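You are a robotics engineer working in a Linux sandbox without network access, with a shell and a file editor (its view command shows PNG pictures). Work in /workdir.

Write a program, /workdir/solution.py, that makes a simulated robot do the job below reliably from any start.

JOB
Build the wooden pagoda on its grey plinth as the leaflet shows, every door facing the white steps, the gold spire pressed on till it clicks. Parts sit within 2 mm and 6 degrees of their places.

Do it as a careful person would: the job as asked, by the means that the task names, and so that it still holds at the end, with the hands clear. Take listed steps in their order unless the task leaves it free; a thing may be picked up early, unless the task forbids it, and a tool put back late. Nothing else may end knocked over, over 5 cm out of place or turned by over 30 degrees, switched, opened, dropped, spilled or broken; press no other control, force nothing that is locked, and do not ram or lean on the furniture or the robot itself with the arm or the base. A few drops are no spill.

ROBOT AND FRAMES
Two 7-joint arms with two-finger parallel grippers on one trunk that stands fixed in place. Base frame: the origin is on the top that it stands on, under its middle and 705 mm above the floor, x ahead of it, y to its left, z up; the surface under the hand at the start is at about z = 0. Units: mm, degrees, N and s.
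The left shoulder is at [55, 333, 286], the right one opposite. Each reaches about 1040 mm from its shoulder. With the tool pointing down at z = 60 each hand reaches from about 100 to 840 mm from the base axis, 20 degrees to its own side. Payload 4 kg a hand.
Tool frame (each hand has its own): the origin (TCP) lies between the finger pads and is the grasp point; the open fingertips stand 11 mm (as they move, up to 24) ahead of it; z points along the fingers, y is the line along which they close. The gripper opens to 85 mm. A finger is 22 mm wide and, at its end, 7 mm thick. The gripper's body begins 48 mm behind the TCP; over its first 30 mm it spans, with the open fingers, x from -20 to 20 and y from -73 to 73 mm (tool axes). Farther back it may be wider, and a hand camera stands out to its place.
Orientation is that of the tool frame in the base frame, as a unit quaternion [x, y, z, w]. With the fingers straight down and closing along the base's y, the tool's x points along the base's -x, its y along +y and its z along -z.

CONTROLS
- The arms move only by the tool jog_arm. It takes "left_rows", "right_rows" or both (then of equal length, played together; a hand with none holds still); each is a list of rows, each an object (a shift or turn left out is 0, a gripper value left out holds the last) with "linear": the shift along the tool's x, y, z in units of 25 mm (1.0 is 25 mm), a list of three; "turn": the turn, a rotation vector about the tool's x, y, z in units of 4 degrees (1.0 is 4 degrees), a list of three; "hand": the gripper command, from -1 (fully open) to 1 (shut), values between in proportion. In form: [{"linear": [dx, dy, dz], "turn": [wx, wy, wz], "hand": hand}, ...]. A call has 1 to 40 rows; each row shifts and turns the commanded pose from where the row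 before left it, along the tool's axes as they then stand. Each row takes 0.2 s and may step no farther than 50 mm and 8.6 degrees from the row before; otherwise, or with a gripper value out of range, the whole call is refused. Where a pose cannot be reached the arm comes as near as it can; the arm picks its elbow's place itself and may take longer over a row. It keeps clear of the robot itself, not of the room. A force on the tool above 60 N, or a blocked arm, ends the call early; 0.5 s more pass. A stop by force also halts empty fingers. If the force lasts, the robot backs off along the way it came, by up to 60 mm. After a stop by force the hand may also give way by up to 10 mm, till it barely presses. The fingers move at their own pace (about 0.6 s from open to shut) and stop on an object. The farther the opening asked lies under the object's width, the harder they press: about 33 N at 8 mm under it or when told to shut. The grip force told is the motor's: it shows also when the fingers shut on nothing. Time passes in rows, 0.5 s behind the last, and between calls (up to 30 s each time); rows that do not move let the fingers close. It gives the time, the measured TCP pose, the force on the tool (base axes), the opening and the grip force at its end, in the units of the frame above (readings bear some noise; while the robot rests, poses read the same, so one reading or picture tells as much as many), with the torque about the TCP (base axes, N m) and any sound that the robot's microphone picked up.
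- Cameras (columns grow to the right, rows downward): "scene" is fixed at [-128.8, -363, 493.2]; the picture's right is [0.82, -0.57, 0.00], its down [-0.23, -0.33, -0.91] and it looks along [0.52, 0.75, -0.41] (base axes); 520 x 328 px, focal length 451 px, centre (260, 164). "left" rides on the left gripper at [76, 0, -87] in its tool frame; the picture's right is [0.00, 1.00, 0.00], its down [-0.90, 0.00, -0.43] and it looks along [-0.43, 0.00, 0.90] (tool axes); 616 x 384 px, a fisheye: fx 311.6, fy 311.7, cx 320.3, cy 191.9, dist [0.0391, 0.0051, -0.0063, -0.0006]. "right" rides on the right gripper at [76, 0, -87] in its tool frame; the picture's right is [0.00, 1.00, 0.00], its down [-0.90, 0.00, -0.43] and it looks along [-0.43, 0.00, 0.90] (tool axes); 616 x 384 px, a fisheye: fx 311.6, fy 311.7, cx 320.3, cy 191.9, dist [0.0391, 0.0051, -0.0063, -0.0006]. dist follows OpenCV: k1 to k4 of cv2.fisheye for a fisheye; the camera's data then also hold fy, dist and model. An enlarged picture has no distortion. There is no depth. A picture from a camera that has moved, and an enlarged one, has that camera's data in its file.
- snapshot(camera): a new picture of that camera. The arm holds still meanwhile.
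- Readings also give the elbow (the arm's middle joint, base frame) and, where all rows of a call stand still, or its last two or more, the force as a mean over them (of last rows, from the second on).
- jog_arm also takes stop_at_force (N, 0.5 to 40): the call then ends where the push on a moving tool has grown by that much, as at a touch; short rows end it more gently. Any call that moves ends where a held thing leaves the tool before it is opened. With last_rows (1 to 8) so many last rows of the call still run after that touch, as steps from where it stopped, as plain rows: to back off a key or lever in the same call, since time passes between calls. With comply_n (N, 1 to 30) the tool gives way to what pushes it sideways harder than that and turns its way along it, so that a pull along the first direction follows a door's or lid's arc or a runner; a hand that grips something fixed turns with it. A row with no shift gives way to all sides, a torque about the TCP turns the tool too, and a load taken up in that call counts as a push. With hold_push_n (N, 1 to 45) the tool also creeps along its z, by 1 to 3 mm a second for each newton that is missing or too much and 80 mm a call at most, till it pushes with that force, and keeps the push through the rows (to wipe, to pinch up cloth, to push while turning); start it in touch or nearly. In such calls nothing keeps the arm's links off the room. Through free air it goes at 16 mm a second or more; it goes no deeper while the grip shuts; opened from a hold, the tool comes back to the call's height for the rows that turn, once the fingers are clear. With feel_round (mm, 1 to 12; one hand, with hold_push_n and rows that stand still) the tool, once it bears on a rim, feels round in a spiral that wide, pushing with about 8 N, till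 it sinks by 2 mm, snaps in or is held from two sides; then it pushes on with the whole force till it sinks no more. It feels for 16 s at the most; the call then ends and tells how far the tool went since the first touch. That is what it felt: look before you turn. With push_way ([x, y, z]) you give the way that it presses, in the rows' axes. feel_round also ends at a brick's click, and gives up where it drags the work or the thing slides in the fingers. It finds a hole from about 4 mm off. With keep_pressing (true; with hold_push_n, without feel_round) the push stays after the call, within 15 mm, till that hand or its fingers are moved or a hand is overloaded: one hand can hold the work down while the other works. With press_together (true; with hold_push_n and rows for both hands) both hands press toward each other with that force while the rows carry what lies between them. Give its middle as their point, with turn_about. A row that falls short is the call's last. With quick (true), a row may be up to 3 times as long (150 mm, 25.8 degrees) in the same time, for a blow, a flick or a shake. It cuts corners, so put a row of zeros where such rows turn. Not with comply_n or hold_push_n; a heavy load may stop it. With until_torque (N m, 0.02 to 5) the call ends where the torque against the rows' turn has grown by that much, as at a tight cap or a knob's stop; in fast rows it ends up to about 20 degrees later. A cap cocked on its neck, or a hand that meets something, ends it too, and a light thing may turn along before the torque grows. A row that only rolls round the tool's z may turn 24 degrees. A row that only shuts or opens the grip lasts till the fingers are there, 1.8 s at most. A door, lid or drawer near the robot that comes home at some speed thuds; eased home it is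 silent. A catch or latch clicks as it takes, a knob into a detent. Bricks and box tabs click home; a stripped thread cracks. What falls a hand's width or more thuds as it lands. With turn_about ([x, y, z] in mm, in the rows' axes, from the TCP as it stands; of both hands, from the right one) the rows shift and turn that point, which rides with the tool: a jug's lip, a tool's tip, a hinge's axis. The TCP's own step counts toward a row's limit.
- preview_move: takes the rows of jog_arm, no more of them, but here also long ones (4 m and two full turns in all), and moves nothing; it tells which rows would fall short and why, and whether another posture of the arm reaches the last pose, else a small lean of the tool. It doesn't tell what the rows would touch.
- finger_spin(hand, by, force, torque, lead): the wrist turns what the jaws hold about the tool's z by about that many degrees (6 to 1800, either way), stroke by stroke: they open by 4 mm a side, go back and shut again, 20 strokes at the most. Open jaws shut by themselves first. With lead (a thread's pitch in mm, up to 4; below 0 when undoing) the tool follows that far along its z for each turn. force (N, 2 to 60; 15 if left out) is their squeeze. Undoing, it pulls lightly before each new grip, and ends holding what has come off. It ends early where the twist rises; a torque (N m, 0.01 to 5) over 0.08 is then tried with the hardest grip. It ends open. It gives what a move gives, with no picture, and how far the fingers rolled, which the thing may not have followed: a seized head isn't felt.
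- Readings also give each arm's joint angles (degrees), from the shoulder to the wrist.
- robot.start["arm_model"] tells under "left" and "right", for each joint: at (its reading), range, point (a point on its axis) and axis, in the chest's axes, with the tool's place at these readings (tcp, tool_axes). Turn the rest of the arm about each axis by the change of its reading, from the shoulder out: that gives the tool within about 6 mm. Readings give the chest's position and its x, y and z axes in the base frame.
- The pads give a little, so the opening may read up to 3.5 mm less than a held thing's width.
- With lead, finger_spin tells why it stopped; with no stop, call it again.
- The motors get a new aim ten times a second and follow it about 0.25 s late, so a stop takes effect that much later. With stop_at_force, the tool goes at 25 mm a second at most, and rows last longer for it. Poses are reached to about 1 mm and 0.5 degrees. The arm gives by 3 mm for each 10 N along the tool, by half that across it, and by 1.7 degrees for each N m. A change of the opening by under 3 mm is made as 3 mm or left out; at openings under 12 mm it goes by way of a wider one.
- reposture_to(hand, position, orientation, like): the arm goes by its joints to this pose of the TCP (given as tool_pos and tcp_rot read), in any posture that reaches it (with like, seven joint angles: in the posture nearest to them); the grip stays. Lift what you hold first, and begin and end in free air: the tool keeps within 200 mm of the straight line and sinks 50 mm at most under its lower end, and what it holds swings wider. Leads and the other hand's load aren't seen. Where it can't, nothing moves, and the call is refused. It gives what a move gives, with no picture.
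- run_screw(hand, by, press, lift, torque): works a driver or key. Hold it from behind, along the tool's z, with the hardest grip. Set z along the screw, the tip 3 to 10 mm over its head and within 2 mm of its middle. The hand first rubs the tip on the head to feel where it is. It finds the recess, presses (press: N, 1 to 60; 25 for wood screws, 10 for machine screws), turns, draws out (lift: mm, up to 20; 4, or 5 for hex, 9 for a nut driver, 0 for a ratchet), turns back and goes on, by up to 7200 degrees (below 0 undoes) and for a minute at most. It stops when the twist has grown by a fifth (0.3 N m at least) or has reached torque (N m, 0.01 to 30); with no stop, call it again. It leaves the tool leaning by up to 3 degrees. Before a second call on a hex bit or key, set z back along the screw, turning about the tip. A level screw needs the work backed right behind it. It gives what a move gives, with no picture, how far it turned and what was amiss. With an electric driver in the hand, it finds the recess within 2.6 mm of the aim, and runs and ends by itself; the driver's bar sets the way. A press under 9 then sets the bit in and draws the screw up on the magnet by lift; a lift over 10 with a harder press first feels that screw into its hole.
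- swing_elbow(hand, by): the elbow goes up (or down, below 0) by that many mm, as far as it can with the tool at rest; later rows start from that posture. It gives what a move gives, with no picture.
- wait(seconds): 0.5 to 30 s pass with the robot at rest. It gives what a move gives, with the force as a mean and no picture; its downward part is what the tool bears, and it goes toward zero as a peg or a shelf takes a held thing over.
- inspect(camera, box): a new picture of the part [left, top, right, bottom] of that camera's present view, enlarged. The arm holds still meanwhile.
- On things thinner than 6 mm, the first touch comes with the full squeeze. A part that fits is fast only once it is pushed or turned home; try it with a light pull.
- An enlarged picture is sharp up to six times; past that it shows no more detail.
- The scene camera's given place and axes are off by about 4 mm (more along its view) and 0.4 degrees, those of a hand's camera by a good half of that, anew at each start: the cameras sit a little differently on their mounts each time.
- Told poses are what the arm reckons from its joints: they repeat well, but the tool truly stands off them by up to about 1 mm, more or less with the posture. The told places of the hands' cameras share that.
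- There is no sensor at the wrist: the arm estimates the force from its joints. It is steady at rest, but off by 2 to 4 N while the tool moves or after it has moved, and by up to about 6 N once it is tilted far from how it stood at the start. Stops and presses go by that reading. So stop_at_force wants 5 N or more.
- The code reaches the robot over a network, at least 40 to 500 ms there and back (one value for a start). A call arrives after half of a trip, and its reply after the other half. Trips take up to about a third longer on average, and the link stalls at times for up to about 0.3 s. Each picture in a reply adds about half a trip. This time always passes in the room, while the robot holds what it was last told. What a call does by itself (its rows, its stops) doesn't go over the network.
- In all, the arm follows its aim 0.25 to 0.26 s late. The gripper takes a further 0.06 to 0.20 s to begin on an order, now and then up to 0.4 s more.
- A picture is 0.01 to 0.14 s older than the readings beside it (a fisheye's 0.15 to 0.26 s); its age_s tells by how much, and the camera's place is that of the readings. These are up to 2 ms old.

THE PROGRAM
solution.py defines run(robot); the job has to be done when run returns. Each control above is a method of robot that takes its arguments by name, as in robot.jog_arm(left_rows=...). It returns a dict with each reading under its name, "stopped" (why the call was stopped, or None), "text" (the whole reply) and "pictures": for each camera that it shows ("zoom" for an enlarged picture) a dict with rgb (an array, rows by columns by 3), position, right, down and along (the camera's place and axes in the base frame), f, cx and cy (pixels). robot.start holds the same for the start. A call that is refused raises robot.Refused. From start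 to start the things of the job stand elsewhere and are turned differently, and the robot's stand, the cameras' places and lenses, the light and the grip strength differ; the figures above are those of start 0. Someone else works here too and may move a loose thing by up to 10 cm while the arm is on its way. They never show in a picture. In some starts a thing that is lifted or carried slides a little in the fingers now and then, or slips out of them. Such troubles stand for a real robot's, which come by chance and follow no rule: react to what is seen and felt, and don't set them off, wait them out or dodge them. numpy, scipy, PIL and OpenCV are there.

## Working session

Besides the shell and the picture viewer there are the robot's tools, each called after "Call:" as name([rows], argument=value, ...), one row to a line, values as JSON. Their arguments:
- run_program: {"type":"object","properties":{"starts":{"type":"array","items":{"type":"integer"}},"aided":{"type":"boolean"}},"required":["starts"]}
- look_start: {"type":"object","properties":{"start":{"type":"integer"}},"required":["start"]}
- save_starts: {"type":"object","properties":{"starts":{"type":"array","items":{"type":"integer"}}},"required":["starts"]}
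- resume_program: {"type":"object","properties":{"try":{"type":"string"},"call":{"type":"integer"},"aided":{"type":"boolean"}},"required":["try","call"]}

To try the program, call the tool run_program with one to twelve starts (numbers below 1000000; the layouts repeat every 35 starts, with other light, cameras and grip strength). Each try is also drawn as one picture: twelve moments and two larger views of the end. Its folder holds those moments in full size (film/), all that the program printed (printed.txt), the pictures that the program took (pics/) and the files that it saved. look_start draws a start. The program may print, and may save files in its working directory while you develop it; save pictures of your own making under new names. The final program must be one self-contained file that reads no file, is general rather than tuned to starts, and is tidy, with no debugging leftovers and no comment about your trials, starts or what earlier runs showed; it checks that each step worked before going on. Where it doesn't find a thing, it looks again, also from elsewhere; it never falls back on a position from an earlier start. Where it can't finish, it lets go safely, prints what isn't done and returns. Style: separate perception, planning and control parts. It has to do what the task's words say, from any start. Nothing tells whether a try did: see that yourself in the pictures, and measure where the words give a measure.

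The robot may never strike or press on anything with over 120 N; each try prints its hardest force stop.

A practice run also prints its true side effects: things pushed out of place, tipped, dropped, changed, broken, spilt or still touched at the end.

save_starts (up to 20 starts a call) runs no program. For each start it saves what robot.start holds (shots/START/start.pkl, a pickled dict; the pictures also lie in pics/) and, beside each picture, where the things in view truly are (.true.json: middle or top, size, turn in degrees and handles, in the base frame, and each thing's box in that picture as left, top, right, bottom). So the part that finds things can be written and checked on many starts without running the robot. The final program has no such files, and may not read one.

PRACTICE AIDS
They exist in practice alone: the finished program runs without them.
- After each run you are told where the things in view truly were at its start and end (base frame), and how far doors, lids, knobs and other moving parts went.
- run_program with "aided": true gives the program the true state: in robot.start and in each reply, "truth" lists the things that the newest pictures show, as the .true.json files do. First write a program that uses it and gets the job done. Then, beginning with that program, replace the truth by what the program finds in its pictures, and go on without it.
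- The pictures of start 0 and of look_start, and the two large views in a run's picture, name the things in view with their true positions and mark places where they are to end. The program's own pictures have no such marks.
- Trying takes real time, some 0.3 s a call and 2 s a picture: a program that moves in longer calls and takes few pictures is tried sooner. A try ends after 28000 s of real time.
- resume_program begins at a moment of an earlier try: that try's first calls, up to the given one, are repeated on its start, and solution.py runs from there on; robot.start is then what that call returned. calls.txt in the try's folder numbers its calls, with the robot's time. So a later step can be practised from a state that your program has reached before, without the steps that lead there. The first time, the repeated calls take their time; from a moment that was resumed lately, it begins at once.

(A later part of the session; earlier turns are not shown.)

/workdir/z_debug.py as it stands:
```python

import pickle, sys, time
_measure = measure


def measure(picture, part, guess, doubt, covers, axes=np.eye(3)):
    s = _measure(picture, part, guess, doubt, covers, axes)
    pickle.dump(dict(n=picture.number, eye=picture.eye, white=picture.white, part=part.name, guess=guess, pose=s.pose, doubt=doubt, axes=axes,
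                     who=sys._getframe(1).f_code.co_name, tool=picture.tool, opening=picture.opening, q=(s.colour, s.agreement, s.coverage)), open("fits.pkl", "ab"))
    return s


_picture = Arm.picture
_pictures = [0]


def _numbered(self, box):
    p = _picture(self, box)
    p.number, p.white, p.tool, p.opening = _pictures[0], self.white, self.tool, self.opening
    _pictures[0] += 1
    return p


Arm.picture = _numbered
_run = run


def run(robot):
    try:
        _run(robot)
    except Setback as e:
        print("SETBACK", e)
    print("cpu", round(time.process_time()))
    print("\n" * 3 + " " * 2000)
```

```bash
cd /workdir && cat src/f_arm.py src/g_move.py src/g_scout.py
```

```text
# ======================================================================
# Control
# ======================================================================
class Setback(Exception):
    """A step did not work; the builder looks again and goes on from what it finds."""


class Slip(Setback):
    """A part has left the fingers."""

    def __init__(self, part, T):
        super().__init__(f"the {part.name} slipped out of the fingers")
        self.part, self.pose = part, T


class Arm:
    """One arm with its gripper and camera."""

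    def __init__(self, robot, name):
        start = robot.start
        self.robot, self.name, self.load, self.heard_click = robot, name, None, False
        self.kinematics = Kinematics(start["arm_model"][name], pose(start["chest position"], np.array(start["chest axes"]).T))
        self.base = self.kinematics.shoulder
        self.side = np.sign(self.base[1])
        self.resting = np.array([12 * self.side, -8, 0, 50, 0, 70, 0])
        self.read(start)
        self.lens = Picture(start["pictures"][name])
        self.mount = inverse(self.tool) @ self.lens.pose
        self.eye, self.white = self.mount[:3, 3], np.ones(3)

    def read(self, reply):
        self.tool = pose(reply[f"{self.name}_tool_pos"], Rotation.from_quat(reply[f"{self.name}_tcp_rot"]).as_matrix())
        self.joints = np.array(reply[f"{self.name}_joint angles"], float)
        self.opening = reply[f"{self.name}_gripper_width"]
        self.heard_click |= any(sound in str(reply.get("heard")) for sound in ("snap", "click"))
        say_reply(reply)
        if self.load and self.opening < 5:
            load, self.load = self.load, None
            raise Slip(load.part, self.tool @ load.grip)
        return reply

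    @property
    def carried(self):
        """The pose of the part in the fingers."""
        return self.tool @ self.load.grip

    def follow(self, tools, opening=None, **options):
        """Jog through the tool poses; gives the last reply."""
        for first in range(0, len(tools), 40):
            poses = [self.tool, *tools[first:first + 40]]
            rows = [{"linear": (apply(inverse(A), B[:3, 3]) / 25).tolist(), "turn": (turn_between(A, B) / 4).tolist()}
                    for A, B in zip(poses, poses[1:])]
            if opening is not None:
                rows[0]["hand"] = 1 - 2 * min(opening, OPEN) / OPEN
            reply = self.read(self.robot.jog_arm(**{f"{self.name}_rows": rows}, **options))
            if reply["stopped"]:
                break
        return reply

    def move(self, goal, step=30.0, opening=None, **options):
        return self.follow(line(self.tool, goal, step), opening, **options)

    def feel_in(self, push):
        """Feel round with the load till it sinks, pressing straight down."""
        self.follow([self.tool] * 10, hold_push_n=push, feel_round=4, push_way=(-self.tool[2, :3]).tolist())

    def grip(self, opening):
        self.read(self.robot.jog_arm(**{f"{self.name}_rows": [{"hand": 1 - 2 * min(opening, OPEN) / OPEN}]}))

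    def pause(self):
        self.read(self.robot.wait(seconds=0.5))

    def reposture(self, q, goal=None):
        goal = self.kinematics.forward(q)[1][0] if goal is None else goal
        return self.read(self.robot.reposture_to(hand=self.name, position=goal[:3, 3].tolist(), like=np.asarray(q).tolist(),
                                                 orientation=Rotation.from_matrix(goal[:3, :3]).as_quat().tolist()))

    def pixels(self, points, tool=None):
        """Where points appear in the camera's whole view."""
        camera = (self.tool if tool is None else tool) @ self.mount
        return self.lens.project(apply(self.lens.pose @ inverse(camera), points))

    def covers(self, tool=None, load=True):
        """What of the hand and its load may stand in the camera's way."""
        tool = self.tool if tool is None else tool
        held = [(self.load.part.solids, tool @ self.load.grip)] if self.load and load else []
        return [(hand_solids(round(self.opening)), tool), *held]

    def picture(self, box):
        """An enlarged picture of a box of the view, with the camera's place corrected."""
        reply = self.robot.inspect(camera=self.name, box=[int(edge) for edge in box])
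        picture = Picture(reply["pictures"]["zoom"], self.white)
        self.tool = picture.pose @ inverse(self.mount)
        picture.eye = apply(self.tool, self.eye)
        return picture

    def zoom(self, part, T, margin):
        """A picture of the part in this pose and of so many mm around it."""
        corners = apply(T, part.corners)
        pixels = self.pixels(corners[:, None] + margin * np.array([[1, 0, 0], [-1, 0, 0], [0, 1, 0], [0, -1, 0]])).reshape(-1, 2)
        size = np.array([self.lens.width, self.lens.height])
        middle = np.clip((pixels.min(0) + pixels.max(0)) / 2, 20, size - 20)
        half = max(np.ptp(pixels, axis=0).max() / 2, 45)
        return self.picture([*np.maximum(middle - half, 0), *np.minimum(middle + half, size)])

    def calibrate(self):
        """Learn where the camera truly sits, and its colour cast, from the open fingers."""
        picture = self.picture([170, 200, 470, 340])
        agreement, shift, white = read_fingers(picture, self.tool, self.opening)
        say(self.name, "fingers", round(agreement, 2), shift.round(1))
        if agreement > 0.6:
            self.eye, self.white = self.eye + shift, white
        return agreement > 0.6


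class Mover:
    """Takes the arms through free air, one at a time."""

    def __init__(self, robot):
        self.arms = [Arm(robot, name) for name in ("left", "right")]
        self.room = Room(self.arms)

    def travel(self, arm, goal, posture=None):
        for other in self.arms:
            if other is not arm and posture is None:
                self.rest(other)
        self.room.tried.append(goal)
        route = plan_route(self.room, arm, goal, posture)
        if route is None:
            raise Setback(f"there is no clear way for the {arm.name} arm")
        up, postures, down = route
        legs = [functools.partial(arm.reposture, q) for q in postures[:-1]]
        legs.append(functools.partial(arm.reposture, postures[-1], raised(goal, down)))
        if up:
            legs.insert(0, functools.partial(arm.move, raised(arm.tool, up)))
        if down:
            legs.append(functools.partial(arm.move, goal, 20))
        for leg in legs:
            stopped = leg()["stopped"]
            if stopped:
                arm.pause()
                self.room.headroom += 30
                raise Setback(f"the {arm.name} arm was stopped ({stopped})")
        self.room.tried.pop()

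    def rest(self, arm):
        if np.abs(arm.joints - arm.resting).max() > 10:
            self.travel(arm, arm.kinematics.forward(arm.resting)[1][0], arm.resting)

    def unfold(self):
        """Raise both hands inward over the work, and only there turn their cameras round."""
        for arm in sorted(self.arms, key=lambda one: abs(one.tool[1, 3])):
            posture = arm.kinematics.solve(pose((330, 240 * arm.side, 565), tool_axes(180, 12)))[0]
            arm.reposture([*posture[:6], np.clip(arm.joints[6], -165, 165)])
            arm.reposture(posture)
            arm.pause()
            any(arm.calibrate() for _ in range(3))

    @staticmethod
    def withdraw(arm):
        """Draw the empty fingers off a part, up to where the camera sees it whole."""
        arm.move(drawn_back(arm.tool, 35), 15)
        arm.move(raised(arm.tool, LOOK_HEIGHT - 35), opening=OPEN)


# How far a guess may be off: three shifts (mm) and three turns (degrees)
FAR_DOUBT = (8, 8, 2, 0, 0, 5)
NEAR_DOUBT = (6, 6, 1.5, 0.3, 0.3, 5)
LOOSE_DOUBT = (5, 5, 5, 5, 5, 5)
FALLEN_DOUBT = (8, 8, 8, 12, 12, 12)
HELD_DOUBT = (4, 1, 3, 0.7, 8, 0.7)
TILES = ([10, 0, 240, 250], [205, 0, 435, 250], [400, 0, 616, 250])


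class Scout:
    """Points the cameras, and keeps the room's record of the parts up to date."""

    def __init__(self, mover):
        self.mover, self.room, self.places = mover, mover.room, mover.room.places
        self.walls = {}         # what has been seen of each storey's four walls
        self.decoys = []        # colours and places of things that only looked like a part

    def lose(self, part, T):
        self.places.pop(part, None)
        self.walls.pop(part, None)
        self.room.traces[part] = T

    def record(self, part, T, picture, covers):
        if tilt_of(T) < 2.5:
            T = upright(T[:3, 3], yaw_of(T))
            if part is not PLINTH and T[2, 3] < TRAY_FLOOR + 4:
                self.room.spots[part] = T
        self.room.note(part, T)
        if part.kind == "storey":
            self.note_walls(part, wall_kinds(picture, part, T, covers))

    def note_walls(self, part, kinds):
        """Add to what is known of a storey's walls; once its door is known, its pose has that in front."""
        known = self.walls.get(part, kinds)
        if all(None in pair or pair[0] == pair[1] for pair in zip(kinds, known)):
            kinds = [new or old for new, old in zip(kinds, known)]
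        if kinds.count("window") == 3:
            kinds = [kind or "door" for kind in kinds]
        say("walls", part.name, kinds)
        if kinds.count("door") == 1:
            self.places[part] = self.places[part] @ upright((0, 0, 0), 90 * kinds.index("door"))
            kinds = ["door", "window", "window", "window"]
        self.walls[part] = [None] * 4 if kinds.count("door") > 1 or kinds.count("window") > 3 else kinds

    def knows_front(self, part):
        return part.kind != "storey" or self.walls.get(part, [None])[0] == "door"

    def scan(self, arm, stances, doubt):
        """Sightings of parts, each in one of its given stances, in all that the camera sees."""
        covers = arm.covers() + self.room.bodies()
        leads = [(score, part, T) for picture in map(arm.picture, TILES) for part in stances
                 for score, T in candidates(picture, part, stances[part], covers)]
        seen = list(self.decoys)
        for _, part, T in sorted(leads, key=lambda lead: -lead[0]):
            point = apply(T, part.middle)
            near = [(point - old, 25) for colour, old in seen if colour == part.colour]
            near += [(point - apply(place, other.middle), 22) for other, place in self.places.items()]
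            near += [(point[:2] - one.base[:2], 60) for one in self.mover.arms]
            if part in self.places or any(np.linalg.norm(offset) < radius for offset, radius in near):
                continue
            seen.append((part.colour, point))
            picture = arm.zoom(part, T, 25)
            found = [(one, recognise(picture, one, stances[one], point, doubt, covers))
                     for one in stances if one.kind == part.kind and one not in self.places]
            part, sighting = max(found, key=lambda pair: pair[1].quality)
            say("lead", round(_, 2), part.name, sighting)
            if sighting.good and sighting.coverage > 0.6 and (part is not PLINTH or steps_show(picture, sighting.pose)):
                yield part, sighting.pose, picture, covers

    def survey(self):
        """Find the kit, laid out upright, from the hands' places over it."""
        for arm in self.mover.arms:
            stances = {part: [lying(part, 0, floor=0 if part is PLINTH else TRAY_FLOOR)] for part in KIT if part not in self.places}
            if stances:
                for found in self.scan(arm, stances, FAR_DOUBT):
                    self.record(*found)

    def look_from(self, tools, worth):
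        """Take a hand to the best of the tool poses that has not been tried; gives its arm, or None."""
        arm, tool = plan_view(self.room, self.mover.arms, tools, worth)
        if arm:
            self.mover.travel(arm, tool)
            self.room.tried.append(tool)
            arm.pause()
        return arm

    def confirm(self, part, T, eye):
        """Accept a part that was seen from one place only if it also shows from another."""
        points, middle = apply(T, part.corners), apply(T, part.middle)

        def worth(arm, tool):
            ray = apply(tool, arm.eye) - middle
            apart = unit(ray) @ unit(eye - middle) < 0.97
            return apart * (in_view(self.room, arm, tool, points).mean() - np.linalg.norm(ray) / 1500)

        arm = self.look_from(np.vstack([views_of(middle, distance) for distance in (160, 330)]), worth)
        if arm:
            picture, covers = arm.zoom(part, T, 20), arm.covers() + self.room.bodies()
            sighting = measure(picture, part, T, FALLEN_DOUBT, covers)
            say("confirm", part.name, sighting)
            if sighting.good and np.linalg.norm(apply(sighting.pose, part.middle) - middle) < 15 and part.foot(sighting.pose) > -6:
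                return self.record(part, sighting.pose, picture, covers)
        self.decoys.append((part.colour, middle))

    def search(self, part):
        """Look for a part from one place after another, first where it was last."""
        trace = self.room.traces.get(part)
        lookouts = [] if trace is None else [(trace[:3, 3] * [1, 1, 0], distance) for distance in (220, 260, 400)]
        span = self.room.ground if len(self.room.ground) else np.array([[300, -450], [300, 450]])
        middle, half = (span.max(0) + span.min(0)) / 2, np.ptp(span, axis=0) / 2 + 40
        lookouts += [(np.array([*(middle + half * (x, y)), 0]), 420) for x in (0, 1, -1) for y in (0, 1, -1)]
        tops = [T[2, 3] + other.seat for other, T in self.places.items() if other is PLINTH or T[2, 3] > TRAY_RIM]
        for point, distance in lookouts:
            patch = point + [(x, y, TRAY_RIM) for x in range(-120, 121, 40) for y in range(-120, 121, 40)]
            arm = self.look_from(views_of(point, distance), lambda one, T: in_view(self.room, one, T, patch).mean())
            ways = [[lying(part, 0, floor=0)]] if part is PLINTH else [
                fallen_stances(part, TRAY_FLOOR / 2), [lying(part, tip, floor=max(tops, default=0)) for tip in (0, 15)]]
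            for stances in ways if arm else []:
                for _, T, picture, _ in self.scan(arm, {part: stances}, FALLEN_DOUBT):
                    self.confirm(part, T, picture.eye)
                    break
                if part in self.places:
                    return
        self.decoys.clear()
        raise Setback(f"the {part.name} is nowhere to be seen")

    def locate(self, arm, part, doubt=None):
        """Measure a resting part afresh from where the hand is; it may have been moved."""
        guess = self.places[part]
        doubt = doubt or (LOOSE_DOUBT if tilt_of(guess) > 1 else NEAR_DOUBT)
        covers = arm.covers() + self.room.bodies([part])
        picture = arm.zoom(part, guess, 14)
        sighting = measure(picture, part, guess, doubt, covers)
        if not sighting.good:
            say("first fit", part.name, sighting)
            self.lose(part, guess)
            covers = arm.covers() + self.room.bodies()
            for _, T in candidates(arm.zoom(part, guess, 130), part, [guess], covers)[:3]:
                picture = arm.zoom(part, T, 20)
                sighting = recognise(picture, part, [guess], apply(T, part.middle), doubt, covers)
                say("second fit", part.name, sighting)
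                if sighting.good and (part is not PLINTH or steps_show(picture, sighting.pose)):
                    break
            else:
                self.room.tried.append(arm.tool)
                raise Setback(f"the {part.name} is not where it was")
        say("located", part.name, sighting, "change", (sighting.pose - guess)[:3, 3].round(1))
        self.record(part, sighting.pose, picture, covers)
        return self.places[part]

    def find_door(self, part):
        """Look at a storey's unseen walls till its door is known."""
        for _ in range(5):
            if self.knows_front(part):
                return
            T, known = self.places[part], self.walls.get(part, [None] * 4)
            walls = [T @ upright((0, 0, 0), 90 * k) @ pose((0, -part.width / 2, 0)) for k in range(4) if known[k] is None]

            def worth(arm, tool):
                count = 0
                for wall in walls:
                    points = apply(wall, [(x * part.width, 0, z) for x in (-0.5, 0.5) for z in (2, 34)])
                    facing = unit(apply(tool, arm.eye) - wall[:3, 3]) @ -wall[:3, 1]
                    count += facing > 0.28 and in_view(self.room, arm, tool, points, [part]).all()
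                return count / 2

            arm = self.look_from(views_of(apply(T, part.middle), 130), worth)
            if arm is None:
                break
            self.locate(arm, part)
        if not self.knows_front(part):
            raise Setback(f"the door of the {part.name} was not seen")

    def measure_load(self, arm):
        """Measure how the part sits in the fingers; False if that cannot be made out."""
        part, covers = arm.load.part, arm.covers(load=False) + self.room.bodies()
        picture = arm.zoom(part, arm.carried, 14)
        guess = arm.carried
        sighting = measure(picture, part, guess, HELD_DOUBT, covers, arm.tool[:3, :3])
        if not sighting.good:
            say("first held", part.name, sighting)
            sighting = measure(picture, part, guess, np.multiply(HELD_DOUBT, 2.5), covers, arm.tool[:3, :3])
        say("held", part.name, sighting, "change", (apply(inverse(arm.tool), sighting.pose[:3, 3]) - arm.load.grip[:3, 3]).round(1),
            (inverse(arm.tool)[:3, :3] @ guess[:3, :3] @ turn_between(guess, sighting.pose)).round(1))
        if sighting.good:
            arm.load = Load(part, inverse(arm.tool) @ sighting.pose)
        else:
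            arm.pause()
        return sighting.good
```

```bash
cd /workdir && cat src/h_build.py src/z_debug.py mk.sh lg.sh
```

```text
PATIENCE = 30                   # steps that one part may cost; a setback counts as three
SPIRE_SHOULDER = 21.5
SPIRE_PUSHES = (16, 24, 32, 40)


class Builder:
    """Puts the parts on the tower in the leaflet's order, and checks each one."""

    def __init__(self, robot):
        self.troubles = (Setback, robot.Refused)
        self.mover = Mover(robot)
        self.scout = Scout(self.mover)
        self.arms, self.room, self.places = self.mover.arms, self.mover.room, self.mover.room.places
        self.tower = [PLINTH]
        self.front = 0.0
        self.clicked = False

    # ----- the tower -----
    def seat(self):
        """Where the next part has to sit."""
        top = self.tower[-1]
        return upright(self.places[top][:3, 3] + UP * top.seat, self.front)

    def note_tower(self):
        """Set the whole tower by where its top part was last seen, unless that has come off."""
        top = self.tower[-1]
        T, height = self.places[top], sum(part.seat for part in self.tower[:-1])
        if top is not PLINTH and (abs(T[2, 3] - height) > 6 or tilt_of(T) > 4):
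            self.tower.pop()
            raise Setback(f"the {top.name} no longer sits on the tower")
        if top.period:
            self.front += wrap(yaw_of(T) - self.front, top.period)
        for k, part in enumerate(self.tower):
            self.room.note(part, upright(T[:3, 3] - UP * sum(one.seat for one in self.tower[k:-1]), self.front))
            if part.kind == "storey":
                self.scout.walls[part] = ["door", "window", "window", "window"]

    def sits(self, part):
        """Whether the part, as last seen, is home on top of the tower and faces the right way."""
        T = self.places[part]
        off = (T - self.seat())[:3, 3]
        if part is SPIRE:
            return self.clicked and np.linalg.norm(off) < 8
        turn = wrap(yaw_of(T) - self.front, 360 if part.kind == "storey" else part.period)
        return np.linalg.norm(off[:2]) < 5 and abs(off[2]) < 3.5 and tilt_of(T) < 3 and abs(turn) < 6 and self.scout.knows_front(part)

    # ----- taking and leaving -----
    def stopovers(self, part, now):
        return plan_stopovers(self.room, part, now, seats_like(part, self.seat()))

    def fetch(self, part):
        """Take the part in a grip that suits its seat or, failing that, a place for a new grip."""
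        before = self.places[part]
        arm = None
        if self.scout.knows_front(part):
            arm, load = plan_transfer(self.room, part, MOUNTING_LEAN, seats_like(part, self.seat()))
        if arm is None:
            arm, load = plan_transfer(self.room, part, 180, *self.stopovers(part, before))
        if arm is None:
            self.scout.lose(part, before)
            raise Setback(f"no hand can take the {part.name} as it lies")
        say("plan", part.name, arm.name, "lean", round(tilt_of(load.grip)) - 180)
        self.mover.travel(arm, raised(load.tool_for(before), LOOK_HEIGHT))
        T = self.scout.locate(arm, part)
        if np.linalg.norm((T - before)[:3, 3]) < 15 and np.linalg.norm(turn_between(before, T)) < 10:
            self.grasp(arm, load, T)

    def grasp(self, arm, load, T):
        part, goal = load.part, load.tool_for(T)
        self.room.tried.append(goal)
        arm.move(drawn_back(goal, 40), opening=part.grip_width + GRIP_PLAY)
        arm.move(goal, 4, stop_at_force=8)
        if np.linalg.norm((arm.tool - goal)[:3, 3]) > 4:
            raise Setback(f"the fingers met something on their way to the {part.name}")
        doubt, covers = LOOSE_DOUBT if tilt_of(T) > 1 else NEAR_DOUBT, arm.covers() + self.room.bodies([part])
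        if in_view(self.room, arm, arm.tool, apply(T, part.shell), [part]).mean() > 0.5:
            sighting = measure(arm.zoom(part, T, 12), part, T, doubt, covers)
            say("before closing", sighting, "change", (sighting.pose - T)[:3, 3].round(1), "tool off", (arm.tool - goal)[:3, 3].round(1))
            if not sighting.good or np.linalg.norm((sighting.pose - T)[:3, 3]) > 4:
                raise Setback(f"the {part.name} is not between the fingers")
            T = sighting.pose
            arm.move(load.tool_for(T))
        arm.grip(0)
        if abs(arm.opening - part.grip_width) > 4:
            arm.grip(part.grip_width + GRIP_PLAY)
            raise Setback(f"the fingers did not close on the walls of the {part.name}")
        self.room.tried.pop()
        del self.places[part]
        arm.load = Load(part, inverse(arm.tool) @ T)
        if not arm.move(raised(arm.tool, 30), 10)["stopped"]:
            self.scout.measure_load(arm)

    def release(self, arm):
        """Let go of the load, draw off and see how it has come to rest."""
        part = arm.load.part
        self.room.note(part, arm.carried)
        arm.load = None
        arm.grip(part.grip_width + GRIP_PLAY)
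        self.mover.withdraw(arm)
        self.scout.locate(arm, part, LOOSE_DOUBT)

    def set_down(self, arm):
        """Lower the load straight down till something bears it, and let go."""
        arm.move(raised(arm.tool, -arm.load.part.foot(arm.carried) - 8), 2.5, stop_at_force=7)
        self.release(arm)

    def put_aside(self, arm):
        goal = plan_goal(self.room, arm, *self.stopovers(arm.load.part, arm.carried))
        if goal is None:
            goal = plan_goal(self.room, arm, [upright(spot[:3, 3], yaw) @ pose((0, 0, -arm.load.part.foot(pose(rotation=arm.carried[:3, :3]))), arm.carried[:3, :3])
                                              for spot in self.room.spots.values() for yaw in range(0, 360, 30)])
        if goal is None:
            raise Setback(f"there is no place for the {arm.load.part.name}")
        say("aside", arm.load.part.name, goal[:3, 3].round(), round(yaw_of(goal)), round(tilt_of(goal)))
        self.mover.travel(arm, arm.load.tool_for(raised(goal, 35)))
        self.scout.measure_load(arm)
        arm.move(arm.load.tool_for(raised(goal, 15)), 8)
        self.set_down(arm)

    # ----- mounting -----
    def sight_tower(self, arm, seat):
        """Carry the load to where the camera sees the tower's top past it, and measure that."""
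        top, tool = self.tower[-1], arm.load.tool_for(seat)
        aside = unit(tool[:3, 1] * [1, 1, 0])
        ahead = np.cross(aside, UP)
        shifts = [x * ahead + y * aside + (TENON + z) * UP
                  for x in range(-105, 106, 15) for y in range(-120, 121, 20) for z in (30, 55)]
        body, peg = (apply(self.places[top], points) for points in (top.shell, top.corners[top.corners[:, 2] >= top.seat]))

        def worth(_, T):
            seen = [in_view(self.room, arm, T, points, self.tower).mean() for points in (body, peg)]
            askew = np.linalg.norm((apply(T, arm.eye) - seat[:3, 3])[:2])
            return min(seen[0], 0.6 if top is PLINTH else 0.85) + seen[1] - askew / 400 - np.linalg.norm((T - tool)[:3, 3]) / 1000

        _, view = plan_view(self.room, [arm], np.array([shifted(tool, shift) for shift in shifts]), worth)
        if view is None:
            raise Setback("the tower cannot be seen past the load")
        say("view", apply(inverse(tool), view[:3, 3]).round())
        self.mover.travel(arm, view)
        arm.pause()
        self.scout.locate(arm, top)
        self.note_tower()

    def insert(self, arm, seat):
        """Bring the load over its seat and down onto it; whether it went home."""
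        def height():
            return arm.carried[2, 3] - seat[2, 3]

        for clear, step in ((22, 20), (10, 6)):
            arm.move(arm.load.tool_for(raised(seat, TENON + clear)), step)
        if not self.scout.measure_load(arm):
            return False
        arm.heard_click = False
        reply = arm.move(arm.load.tool_for(raised(seat, TENON + 2)), 3, stop_at_force=8)
        say("hover error", (arm.carried - seat)[:3, 3].round(2))
        if not reply["stopped"]:
            reply = arm.move(arm.load.tool_for(raised(seat, -7)), 1.5, stop_at_force=8)
        say("lowered", arm.load.part.name, (arm.carried - seat)[:3, 3].round(2), (reply["stopped"] or "")[:30])
        if not reply["stopped"]:
            return False
        if 3 < height() < TENON + 3 and not arm.heard_click:
            arm.feel_in(11)
            say("felt", (arm.carried - seat)[:3, 3].round(2))
        if arm.load.part is SPIRE:
            return height() < 5 and self.press_spire(arm)
        return abs(height()) < 3

    def press_spire(self, arm):
        """Take the spire anew with the fingertips on its shoulder, and press ever harder till it clicks."""
        if not arm.heard_click:
            T = arm.carried
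            arm.grip(SPIRE.grip_width + GRIP_PLAY)
            arm.move(raised(arm.tool, T[2, 3] + SPIRE_SHOULDER - apply(arm.tool, UP * fingertip(SPIRE.grip_width))[2]), 5)
            arm.grip(0)
            arm.load, start = Load(SPIRE, inverse(arm.tool) @ T), arm.tool
            for push in SPIRE_PUSHES:
                if not arm.heard_click:
                    arm.move(raised(start, -0.35 * push - 8), 1.0, stop_at_force=push)
                    say("pressed", push, (arm.carried - self.seat())[:3, 3].round(2), arm.opening)
            if not arm.heard_click:
                arm.follow([arm.tool] * 10, hold_push_n=45, push_way=(-arm.tool[2, :3]).tolist())
        self.clicked = arm.heard_click
        return self.clicked

    def mount(self, arm):
        """Set the load on the tower; False if that cannot be done in this grip."""
        part = arm.load.part
        for _ in range(4):
            seat = plan_goal(self.room, arm, seats_like(part, self.seat()))
            if seat is None or not self.scout.knows_front(part) or arm.load.lean > MOUNTING_LEAN + 5:
                return False
            before = self.seat()
            self.sight_tower(arm, seat)
            if np.linalg.norm((self.seat() - before)[:3, 3]) > 15 or not self.scout.measure_load(arm):
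                continue
            if self.insert(arm, self.seat() @ inverse(before) @ seat):
                self.release(arm)
                return True
            arm.move(raised(arm.tool, 30), 10)
        return False

    # ----- the whole job -----
    def step(self):
        """Do the next thing that the state of the work calls for."""
        top, part = self.tower[-1], KIT[len(self.tower)]
        holder = next((arm for arm in self.arms if arm.load), None)
        if holder:
            if holder.load.part is not part or top not in self.places or not self.mount(holder):
                self.put_aside(holder)
        elif top not in self.places:
            self.scout.search(top)
            self.note_tower()
        elif part not in self.places:
            self.scout.search(part)
        elif self.sits(part):
            say("SEATED", part.name, (self.places[part] - self.seat())[:3, 3].round(1), round(wrap(yaw_of(self.places[part]) - self.front, 90), 1))
            self.tower.append(part)
            self.note_tower()
            self.room.tried.clear()
        elif not self.scout.knows_front(part) and tilt_of(self.places[part]) < 15:
            self.scout.find_door(part)
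        else:
            self.fetch(part)

    def recover(self, trouble):
        """Take note of a lost part, and get the hands clear of whatever they were at."""
        if isinstance(trouble, Slip):
            self.scout.lose(trouble.part, lying(trouble.part, 0) + pose(trouble.pose[:3, 3] * [1, 1, 0]) - np.eye(4))
        for arm in self.arms:
            if arm.load is None and arm.opening < OPEN - 3:
                self.mover.withdraw(arm)

    def build(self):
        self.mover.unfold()
        self.scout.survey()
        if PLINTH in self.places:
            self.note_tower()
        steps, trouble = collections.Counter(), None
        while len(self.tower) < len(KIT) and steps[len(self.tower)] < PATIENCE:
            steps[len(self.tower)] += 1
            try:
                if trouble:
                    trouble, pending = None, trouble
                    self.recover(pending)
                self.step()
            except self.troubles as setback:
                print(f"Setback: {setback}.")
                steps[len(self.tower)] += 2
                trouble = setback
        for arm in self.arms:
            if arm.load:
                self.set_down(arm)
            self.mover.rest(arm)
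        missing = [part.name for part in KIT[len(self.tower):]]
        print(f"Not done: the {', the '.join(missing)}." if missing else "The pagoda is built.")


def say(*words):
    print(*(f"[{w.pose[:3, 3].round(1)} y{yaw_of(w.pose):.1f} t{tilt_of(w.pose):.1f} c{w.colour:.2f} a{w.agreement:.2f} v{w.coverage:.2f}]"
            if isinstance(w, Sighting) else w for w in words))


def say_reply(reply):
    if reply.get("heard") or (reply.get("stopped") and "grown" not in reply["stopped"]):
        print("  reply", reply.get("clock"), reply.get("heard"), str(reply.get("stopped"))[:200])


def run(robot):
    np.set_printoptions(suppress=True, precision=2, linewidth=200)
    Builder(robot).build()
#!/bin/sh
cd /workdir && cat src/[a-h]*.py > solution.py
[ "$1" = final ] || cat z_debug.py >> solution.py
python -c "import ast;ast.parse(open('solution.py').read())" && wc -l solution.py
#!/bin/sh
# compact log
grep -v '^ *$' $1/printed.txt | grep -v -E '^(walls|hover|view)' | sed 's/the force on the tool changed by as much.*/F/; s/stopped in row/row/' | cut -c1-${2:-170}cat: src/z_debug.py: No such file or directory
```

```bash
cd /workdir && cat src/a_geometry.py src/b_shapes.py src/c0_picture.py src/c1_fit.py
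```

```text
import collections
import functools
import itertools
from dataclasses import dataclass, field

import cv2
import numpy as np
from scipy.spatial import ConvexHull
from scipy.spatial.distance import cdist
from scipy.spatial.transform import Rotation

# ======================================================================
# Geometry
# ======================================================================
UP = np.array([0.0, 0.0, 1.0])
POINTING_DOWN = np.diag([-1.0, 1.0, -1.0])


def unit(v):
    v = np.asarray(v, float)
    return v / np.maximum(np.linalg.norm(v, axis=-1, keepdims=True), 1e-12)


def wrap(degrees, period=360.0):
    return (degrees + period / 2) % period - period / 2


def spin(axis, degrees):
    """Rotation matrices about one axis, for one angle or an array of them."""
    x, y, z = axis
    cross = np.array([[0, -z, y], [z, 0, -x], [-y, x, 0]], float)
    a = np.radians(degrees)[..., None, None]
    return np.eye(3) + np.sin(a) * cross + (1 - np.cos(a)) * (cross @ cross)


def pose(position=(0, 0, 0), rotation=np.eye(3)):
    T = np.eye(4)
    T[:3, :3], T[:3, 3] = rotation, position
    return T


def upright(position, yaw=0.0):
    return pose(position, spin(UP, yaw))


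def inverse(T):
    return pose(-T[:3, :3].T @ T[:3, 3], T[:3, :3].T)


def apply(T, points):
    return np.asarray(points, float) @ T[:3, :3].T + T[:3, 3]


def shifted(T, shift):
    return pose(T[:3, 3] + shift, T[:3, :3])


def yaw_of(T):
    return np.degrees(np.arctan2(T[1, 0] - T[0, 1], T[0, 0] + T[1, 1]))


def tilt_of(T):
    return np.degrees(np.arccos(np.clip(T[2, 2], -1, 1)))


def turn_between(A, B):
    """Rotation vector in degrees that takes frame A to frame B, in A's axes."""
    return np.degrees(Rotation.from_matrix(A[:3, :3].T @ B[:3, :3]).as_rotvec())


def turned(degrees):
    return Rotation.from_rotvec(np.radians(degrees)).as_matrix()


def nudged(T, pivot, change):
    """The pose after a shift and a turn (six numbers, base axes) about one of its own points."""
    R = turned(change[3:]) @ T[:3, :3]
    return pose(apply(T, pivot) + change[:3] - R @ pivot, R)


def tool_axes(yaw, pitch=0.0):
    """Fingers down, turned about the vertical, then leant about the closing line."""
    return spin(UP, yaw) @ POINTING_DOWN @ spin((0, 1, 0), pitch)


class Solid:
    """A convex body of one colour: the hull of its corners."""

    def __init__(self, corners, colour):
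        self.corners, self.colour = np.asarray(corners, float), colour
        hull = ConvexHull(self.corners)
        self.middle = self.corners.mean(0)
        self.triangles, self.facets = self.corners[hull.simplices], hull.equations
        self.planes = np.unique(hull.equations.round(5), axis=0)
        pairs = [(i, j, np.delete(hull.simplices[i], k)) for i, row in enumerate(hull.neighbors)
                 for k, j in enumerate(row) if i < j]
        self.sides = np.array([p[:2] for p in pairs])
        self.edges = self.corners[np.array([p[2] for p in pairs])]

    def outline(self, eye, spacing):
        """Points and directions along the outline that is seen from the eye."""
        facing = self.facets[:, :3] @ eye + self.facets[:, 3] > 0
        a, b = self.edges[facing[self.sides[:, 0]] != facing[self.sides[:, 1]]].transpose(1, 0, 2)
        lengths = np.linalg.norm(b - a, axis=1)
        ends = np.cumsum(lengths)
        along = np.arange(spacing / 2, ends[-1] if len(ends) else 0, spacing)
        i = np.searchsorted(ends[:-1], along)
        directions = unit(b - a)[i]
        return b[i] - directions * (ends[i] - along)[:, None], directions

    def skin(self, spacing):
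        """Points spread evenly over the surface, with their normals."""
        a, b, c = self.triangles.transpose(1, 0, 2)
        ends = np.cumsum(np.linalg.norm(np.cross(b - a, c - a), axis=1) / 2)
        i = np.searchsorted(ends[:-1], np.arange(0.5, ends[-1] / spacing ** 2) * spacing ** 2)
        u, v = (np.arange(len(i)) * np.array([[0.754878], [0.569840]]) + 0.5) % 1
        u, v = np.where(u + v > 1, [1 - u, 1 - v], [u, v])
        return a[i] + u[:, None] * (b - a)[i] + v[:, None] * (c - a)[i], self.facets[i, :3]

    def hides(self, eye, points, margin=-0.25):
        """Whether the body, grown by the margin, stands between the eye and each point."""
        start = self.planes[:, :3] @ eye + self.planes[:, 3] - margin
        rate = (points - eye) @ self.planes[:, :3].T
        rate[np.abs(rate) < 1e-9] = 1e-9
        t = -start / rate
        return np.where(rate < 0, t, 0).max(1).clip(0) < np.where(rate > 0, t, 1).min(1).clip(None, 1)

    def distance(self, points):
        """Distance of the points from the body; somewhat short off its edges."""
        return (points @ self.planes[:, :3].T + self.planes[:, 3]).max(-1)


def block(x, y, z, colour):
    return Solid(list(itertools.product(x, y, z)), colour)


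def square(profile, colour):
    """A square body through (height, width) pairs."""
    return Solid([(sx * w / 2, sy * w / 2, z) for z, w in profile for sx in (-1, 1) for sy in (-1, 1)], colour)


def lathed(profile, colour):
    """A round body through (height, diameter) pairs."""
    angles = np.linspace(0, 2 * np.pi, 24, endpoint=False)
    return Solid([(d / 2 * np.cos(a), d / 2 * np.sin(a), z) for z, d in profile for a in angles], colour)


def hidden(eye, points, bodies, margin=-0.25):
    """Whether any of the (solids, pose) bodies hides each point from the eye."""
    result = np.zeros(len(points), bool)
    for solids, T in bodies:
        back = inverse(T)
        local_eye, local = apply(back, eye), apply(back, points)
        for solid in solids:
            result |= solid.hides(local_eye, local, margin)
    return result


# ======================================================================
# The kit (each part's origin is the middle of its underside, -y its front)
# ======================================================================
TENON = 10.0
TRAY_FLOOR = 6.0
TRAY_RIM = 14.0


@dataclass(eq=False)
class Part:
    name: str
    kind: str
    colour: str
    solids: list
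    width: float
    seat: float         # height at which the next part rests on this one
    grip_width: float
    grip_span: tuple    # heights between which the pads may bear
    period: float       # turn after which its shape repeats; 0 if round
    extras: list = field(default_factory=list)

    @property
    def corners(self):
        return np.vstack([solid.corners for solid in self.solids])

    def shell(self):
        """Points along the edges of its main body."""
        edges = self.solids[0].edges
        points = np.linspace(edges[:, 0], edges[:, 1], 5).reshape(-1, 3)
        return points[np.unique(np.round(points / 12), axis=0, return_index=True)[1]]

    @property
    def height(self):
        return self.corners[:, 2].max()

    @property
    def middle(self):
        return np.array([0, 0, self.height / 2])

    def foot(self, T):
        """The height of its lowest point in this pose."""
        return apply(T, self.corners)[:, 2].min()


def tenon(foot, width):
    return square([(foot, width), (foot + TENON - 1.5, width), (foot + TENON, width - 3)], "wood")


def storey(size, width, tenon_width):
    solids = [square([(0, width), (34, width)], "red"), tenon(34, tenon_width)]
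    return Part(f"{size} storey", "storey", "red", solids, width, 34, width, (11, 34), 90)


def roof(size, width, collar, top, seat=26):
    solids = [square([(0, width), (4, width), (16, collar + 2)], "green"),
              square([(16, collar), (26, collar)], "gold"), *top]
    inner, outer = collar / 2 + 1, width / 2 + 1
    ribs = [Solid(apply(upright((0, 0, 0), yaw), [(r + s, r - s, z + up) for r, z in ((inner, 15), (outer, 5))
                                                  for s in (-1.5, 1.5) for up in (0, 4)]), "gold")
            for yaw in (0, 90, 180, 270)]
    return Part(f"{size} roof", "roof", "green", solids, width, seat, collar, (17.5, 26), 90, ribs)


def slab(width, foot, top):
    """A tier of the plinth, with eased edges and cut back at the front for the steps."""
    half = width / 2
    return Solid([(x, y, z) for z, ease in ((foot, 1), (foot + 1, 0), (top - 1, 0), (top, 1))
                  for x in (ease - half, half - ease) for y in (ease + 5 - half, half - ease)], "grey")


STEPS = [block((-19.8, 19.8), (-69, -54), (0, 8.5), "white"), block((-19.8, 19.8), (-53, -40), (15, 19.5), "white")]
PLINTH = Part("plinth", "plinth", "grey", [slab(120, 0, 16), slab(92, 14, 24), tenon(24, 28), *STEPS], 120, 24, 0, (0, 0), 360)
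SPIRE = Part("spire", "spire", "gold", [
    lathed([(0, 20), (16, 20), (19, 12)], "gold"), lathed([(19, 11), (23, 16), (27, 9)], "gold"),
    lathed([(27, 8), (30, 11), (40, 2)], "gold")], 20, 40, 20, (6, 16), 0)
PIN = [lathed([(26, 10), (28, 10)], "wood"), lathed([(28, 6), (35, 6), (36, 4)], "wood")]
LEAFLET_ORDER = [
    storey("large", 56, 28), roof("large", 100, 34, [tenon(26, 24)]),
    storey("medium", 48, 24), roof("medium", 86, 30, [tenon(26, 20)]),
    storey("small", 40, 20), roof("small", 72, 26, PIN, 28), SPIRE]
KIT = [PLINTH, *LEAFLET_ORDER]


def fingertip(opening):
    """How far the fingertips stand ahead of the TCP; their linkage swings them forward."""
    return np.sqrt(57.15 ** 2 - (opening / 2 - 5) ** 2) - 32.0


def pads(opening):
    tip = fingertip(opening)
    profile = ((10.8, 37.5), (10.8, 4), (9.6, 1.2), (6.8, 0))
    return [Solid([(sx * x, sy * (opening / 2 + y), tip - back) for x, back in profile for sx in (-1, 1) for y in (0, 7)],
                  "grey") for sy in (-1, 1)]


@functools.cache
def hand_solids(opening):
    """The parts of the gripper that its own camera sees, in the tool frame."""
    tip, half = fingertip(opening), opening / 2
    fingers = [block((-11, 11), (s * (half + 6), s * (half + 14)), (tip - 40, tip - 6), "black") for s in (-1, 1)]
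    links = [Solid([(x, s * y, z) for x in (-19, 19) for y, z in
                    ((half - 2, tip - 40), (half + 30, tip - 36), (half + 32, tip - 52), (70, -85), (10, -85))], "black")
             for s in (-1, 1)]
    return [*pads(opening), *fingers, *links]


# ======================================================================
# Perception
# ======================================================================
WORK_AREA = np.array([[20, -1000], [750, 1000]])


def ramp(values, zero, one):
    return np.clip((values - zero) / (one - zero), 0, 1)


class Picture:
    """A picture with its camera; `white` is the colour that a neutral grey has in it."""

    def __init__(self, data, white=(1, 1, 1)):
        self.rgb = np.asarray(data["rgb"]).astype(np.float32) * np.float32(np.mean(white) / np.array(white))
        self.height, self.width = self.rgb.shape[:2]
        axes = np.array([data["right"], data["down"], data["along"]], float).T
        self.axes = Rotation.from_matrix(axes).as_matrix()
        self.eye = np.array(data["position"], float)
        self.focal = np.array([data["f"], data.get("fy", data["f"])], float)
        self.centre = np.array([data["cx"], data["cy"]], float) - 0.5
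        self.fisheye = np.array(data["dist"], float) if data.get("model") == "fisheye" else None

    @property
    def pose(self):
        return pose(self.eye, self.axes)

    def colours(self):
        """How surely each pixel has each of the kit's colours, from 0 to 1."""
        r, g, b = np.log(cv2.GaussianBlur(self.rgb, (0, 0), 1.2) + 2).transpose(2, 0, 1)
        warm, yellow = r - g, g - b
        return {"red": ramp(warm, 0.42, 0.68) * ramp(yellow, 0.70, 0.45),
                "green": ramp(warm, -0.12, -0.40) * ramp(yellow, 0.15, 0.35),
                "gold": ramp(yellow, 0.52, 0.70) * ramp(warm, -0.05, 0.10) * ramp(warm, 0.65, 0.50),
                "grey": ramp(yellow, 0.25, 0.13) * ramp(yellow, -0.30, -0.18) * ramp(np.abs(warm), 0.22, 0.13)}

    def _bent(self, angle):
        return angle * (1 + sum(k * angle ** (2 * i + 2) for i, k in enumerate(self.fisheye)))

    def project(self, points):
        c = (np.asarray(points, float) - self.eye) @ self.axes
        if self.fisheye is None:
            flat = c[..., :2] / np.maximum(c[..., 2:], 1e-3)
        else:
            r = np.maximum(np.linalg.norm(c[..., :2], axis=-1, keepdims=True), 1e-9)
            flat = c[..., :2] / r * self._bent(np.minimum(np.arctan2(r, c[..., 2:]), 1.5))
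        return flat * self.focal + self.centre

    def rays(self, pixels):
        flat = (np.asarray(pixels, float) - self.centre) / self.focal
        if self.fisheye is not None:
            r = np.maximum(np.linalg.norm(flat, axis=-1, keepdims=True), 1e-9)
            angles = np.linspace(0, 1.4, 200)
            flat = flat / r * np.tan(np.interp(r, self._bent(angles), angles))
        return unit(np.concatenate([flat, np.ones_like(flat[..., :1])], -1) @ self.axes.T)

    def on_level(self, pixels, z):
        """Where the pixels' rays meet the level plane at height z."""
        rays = self.rays(pixels)
        return self.eye + rays * (z - self.eye[2]) / np.minimum(rays[..., 2:], -1e-3)

    def inside(self, pixels, border=1.0):
        limit = np.array([self.width, self.height]) - 1 - border
        return ((pixels >= border) & (pixels <= limit)).all(-1)

    def scale(self, point):
        """Pixels per millimetre at a point."""
        offset = np.asarray(point) - self.eye
        return self.focal[0] / (np.linalg.norm(offset) if self.fisheye is not None else abs(offset @ self.axes[:, 2]))


def sample(image, pixels):
    """The image's values at fractional pixels of any array shape."""
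    flat = np.asarray(pixels, np.float32).reshape(-1, 2)
    rows = -(-len(flat) // 1024)
    grid = np.resize(flat, (rows, 1024, 2)) if len(flat) else np.zeros((1, 1, 2), np.float32)
    values = cv2.remap(image, grid, None, cv2.INTER_LINEAR, borderMode=cv2.BORDER_REPLICATE)
    return values.reshape(-1, *image.shape[2:])[:len(flat)].reshape(*np.shape(pixels)[:-1], *image.shape[2:])


def contrast_image(rgb, blur, shade):
    """Two channels of hue that shadows leave alone, and the brightness with the weight `shade`."""
    image = cv2.GaussianBlur(rgb, (0, 0), blur)
    hue = image / (image.mean(2, keepdims=True) + 8)
    level = cv2.blur(image.mean(2), (41, 41)) + 8
    return np.dstack([hue @ np.float32([[1, 0.5], [-1, 0.5], [0, -1]]), shade * image.mean(2) / level])


@dataclass
class Fit:
    pose: np.ndarray
    agreement: float    # share of the outline that lies on edges of the picture
    coverage: float     # share of the outline that the picture shows


def visible_outline(picture, solids, T, covers, extras, spacing):
    """Outline points in view, their outward directions in the picture, and their share of all."""
    eye = apply(inverse(T), picture.eye)
    parts = [solid.outline(eye, spacing) for solid in solids]
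    middles = np.vstack([np.tile(solid.middle, (len(p), 1)) for solid, (p, _) in zip(solids, parts)])
    local, directions = (np.vstack(column) for column in zip(*parts))
    own = ~hidden(eye, local, [(solids, np.eye(4))]) & ~hidden(eye, local, [(extras, np.eye(4))], 0.5)
    points = apply(T, local[own])
    pixels = picture.project(points)
    along = unit(picture.project(apply(T, local[own] + 0.2 * directions[own])) - pixels)
    normals = along[:, ::-1] * [1, -1]
    normals *= np.sign(((pixels - picture.project(apply(T, middles[own]))) * normals).sum(1))[:, None]
    shown = picture.inside(pixels, 4) & ~hidden(picture.eye, points, covers, 1.0)
    return points[shown], normals[shown], shown.mean() if len(shown) else 0.0


def edge_offsets(image, pixels, normals, reach, stride):
    """How far along each normal the best edge lies, in pixels, and its strength."""
    steps = np.arange(-np.ceil(reach / stride) - 2, np.ceil(reach / stride) + 3) * stride
    tangents = normals[:, ::-1] * [1, -1]
    grid = pixels[:, None] + steps[:, None] * normals[:, None]
    profile = sum(sample(image, grid + k * stride * tangents[:, None]) for k in (-2, 0, 2)) / 3
    slope = np.linalg.norm(profile[:, 2:] - profile[:, :-2], axis=-1)
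    before, here, after = slope[:, :-2], slope[:, 1:-1], slope[:, 2:]
    peaks = np.where((here >= before) & (here > after), here, 0)
    best = (peaks * np.exp(-0.5 * (steps[2:-2] / reach) ** 2)).argmax(1)
    a, b, c = (v[np.arange(len(best)), best] for v in (before, here, after))
    fraction = np.clip(0.5 * (a - c) / np.minimum(a - 2 * b + c, -1e-9), -0.5, 0.5)
    return steps[2:-2][best] + fraction * stride, peaks[np.arange(len(best)), best]


def fit_edges(picture, solids, guess, doubt, covers=(), extras=(), reach=4.0, axes=np.eye(3)):
    """Move a model from the guess till its outline lies on the picture's edges.

    `doubt` holds how far the guess may be off: three shifts (mm) and three turns
    (degrees) along the given axes. `reach` is the first search distance in mm.
    """
    pivot = np.mean([solid.middle for solid in solids], 0)
    centre = apply(guess, pivot)
    scale = picture.scale(centre)
    size = np.ptp(np.vstack([solid.corners for solid in solids]), axis=0).max()
    frame = np.kron(np.eye(2), axes)
    stiffness = frame @ np.diag(1 / np.maximum(doubt, 1e-3) ** 2) @ frame.T
    change, T, agreement, coverage = np.zeros(6), guess, 0.0, 0.0
    finest = max(0.6, 2.0 / scale)
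    hued = len({solid.colour for solid in solids} - {"grey"}) > 0
    for search in np.geomspace(max(reach, finest), finest, 4):
        stride = max(1.0, search * scale / 8)
        image = contrast_image(picture.rgb, stride, np.interp(search - finest, (0.4, 1.8), (0.5, 0.1)) if hued else 0.6)
        for _ in range(3):
            points, normals, coverage = visible_outline(picture, solids, T, covers, extras, size / 45)
            if len(points) < 12:
                return Fit(guess, 0.0, coverage)
            pixels = picture.project(points)
            offsets, strength = edge_offsets(image, pixels, normals, search * scale, stride)
            offsets, trust = offsets / scale, np.clip(strength / 0.12, 0, 1) ** 2
            arms = points - centre - change[:3]
            motions = [np.tile(e, (len(arms), 1)) for e in np.eye(3)] + [np.cross(e, arms) * np.pi / 180 for e in np.eye(3)]
            J = np.stack([((picture.project(points + 0.1 * m) - pixels) * normals).sum(1) for m in motions], 1) / (0.1 * scale)
            step = np.zeros(6)
            for tolerance in (2, 1, 0.6, 0.4, 0.35, 0.35):
                weights = trust / (1 + ((offsets - J @ step) / (tolerance * search)) ** 2) ** 2 * (12 / len(points)) / (0.2 * search) ** 2
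                step = np.linalg.solve(J.T @ (J * weights[:, None]) + stiffness, J.T @ (weights * offsets) - stiffness @ change)
            change += step
            T = nudged(guess, pivot, change)
            agreement = np.mean((np.abs(offsets - J @ step) < 0.75 * finest) & (strength > 0.03))
    return Fit(T, agreement, coverage)
```

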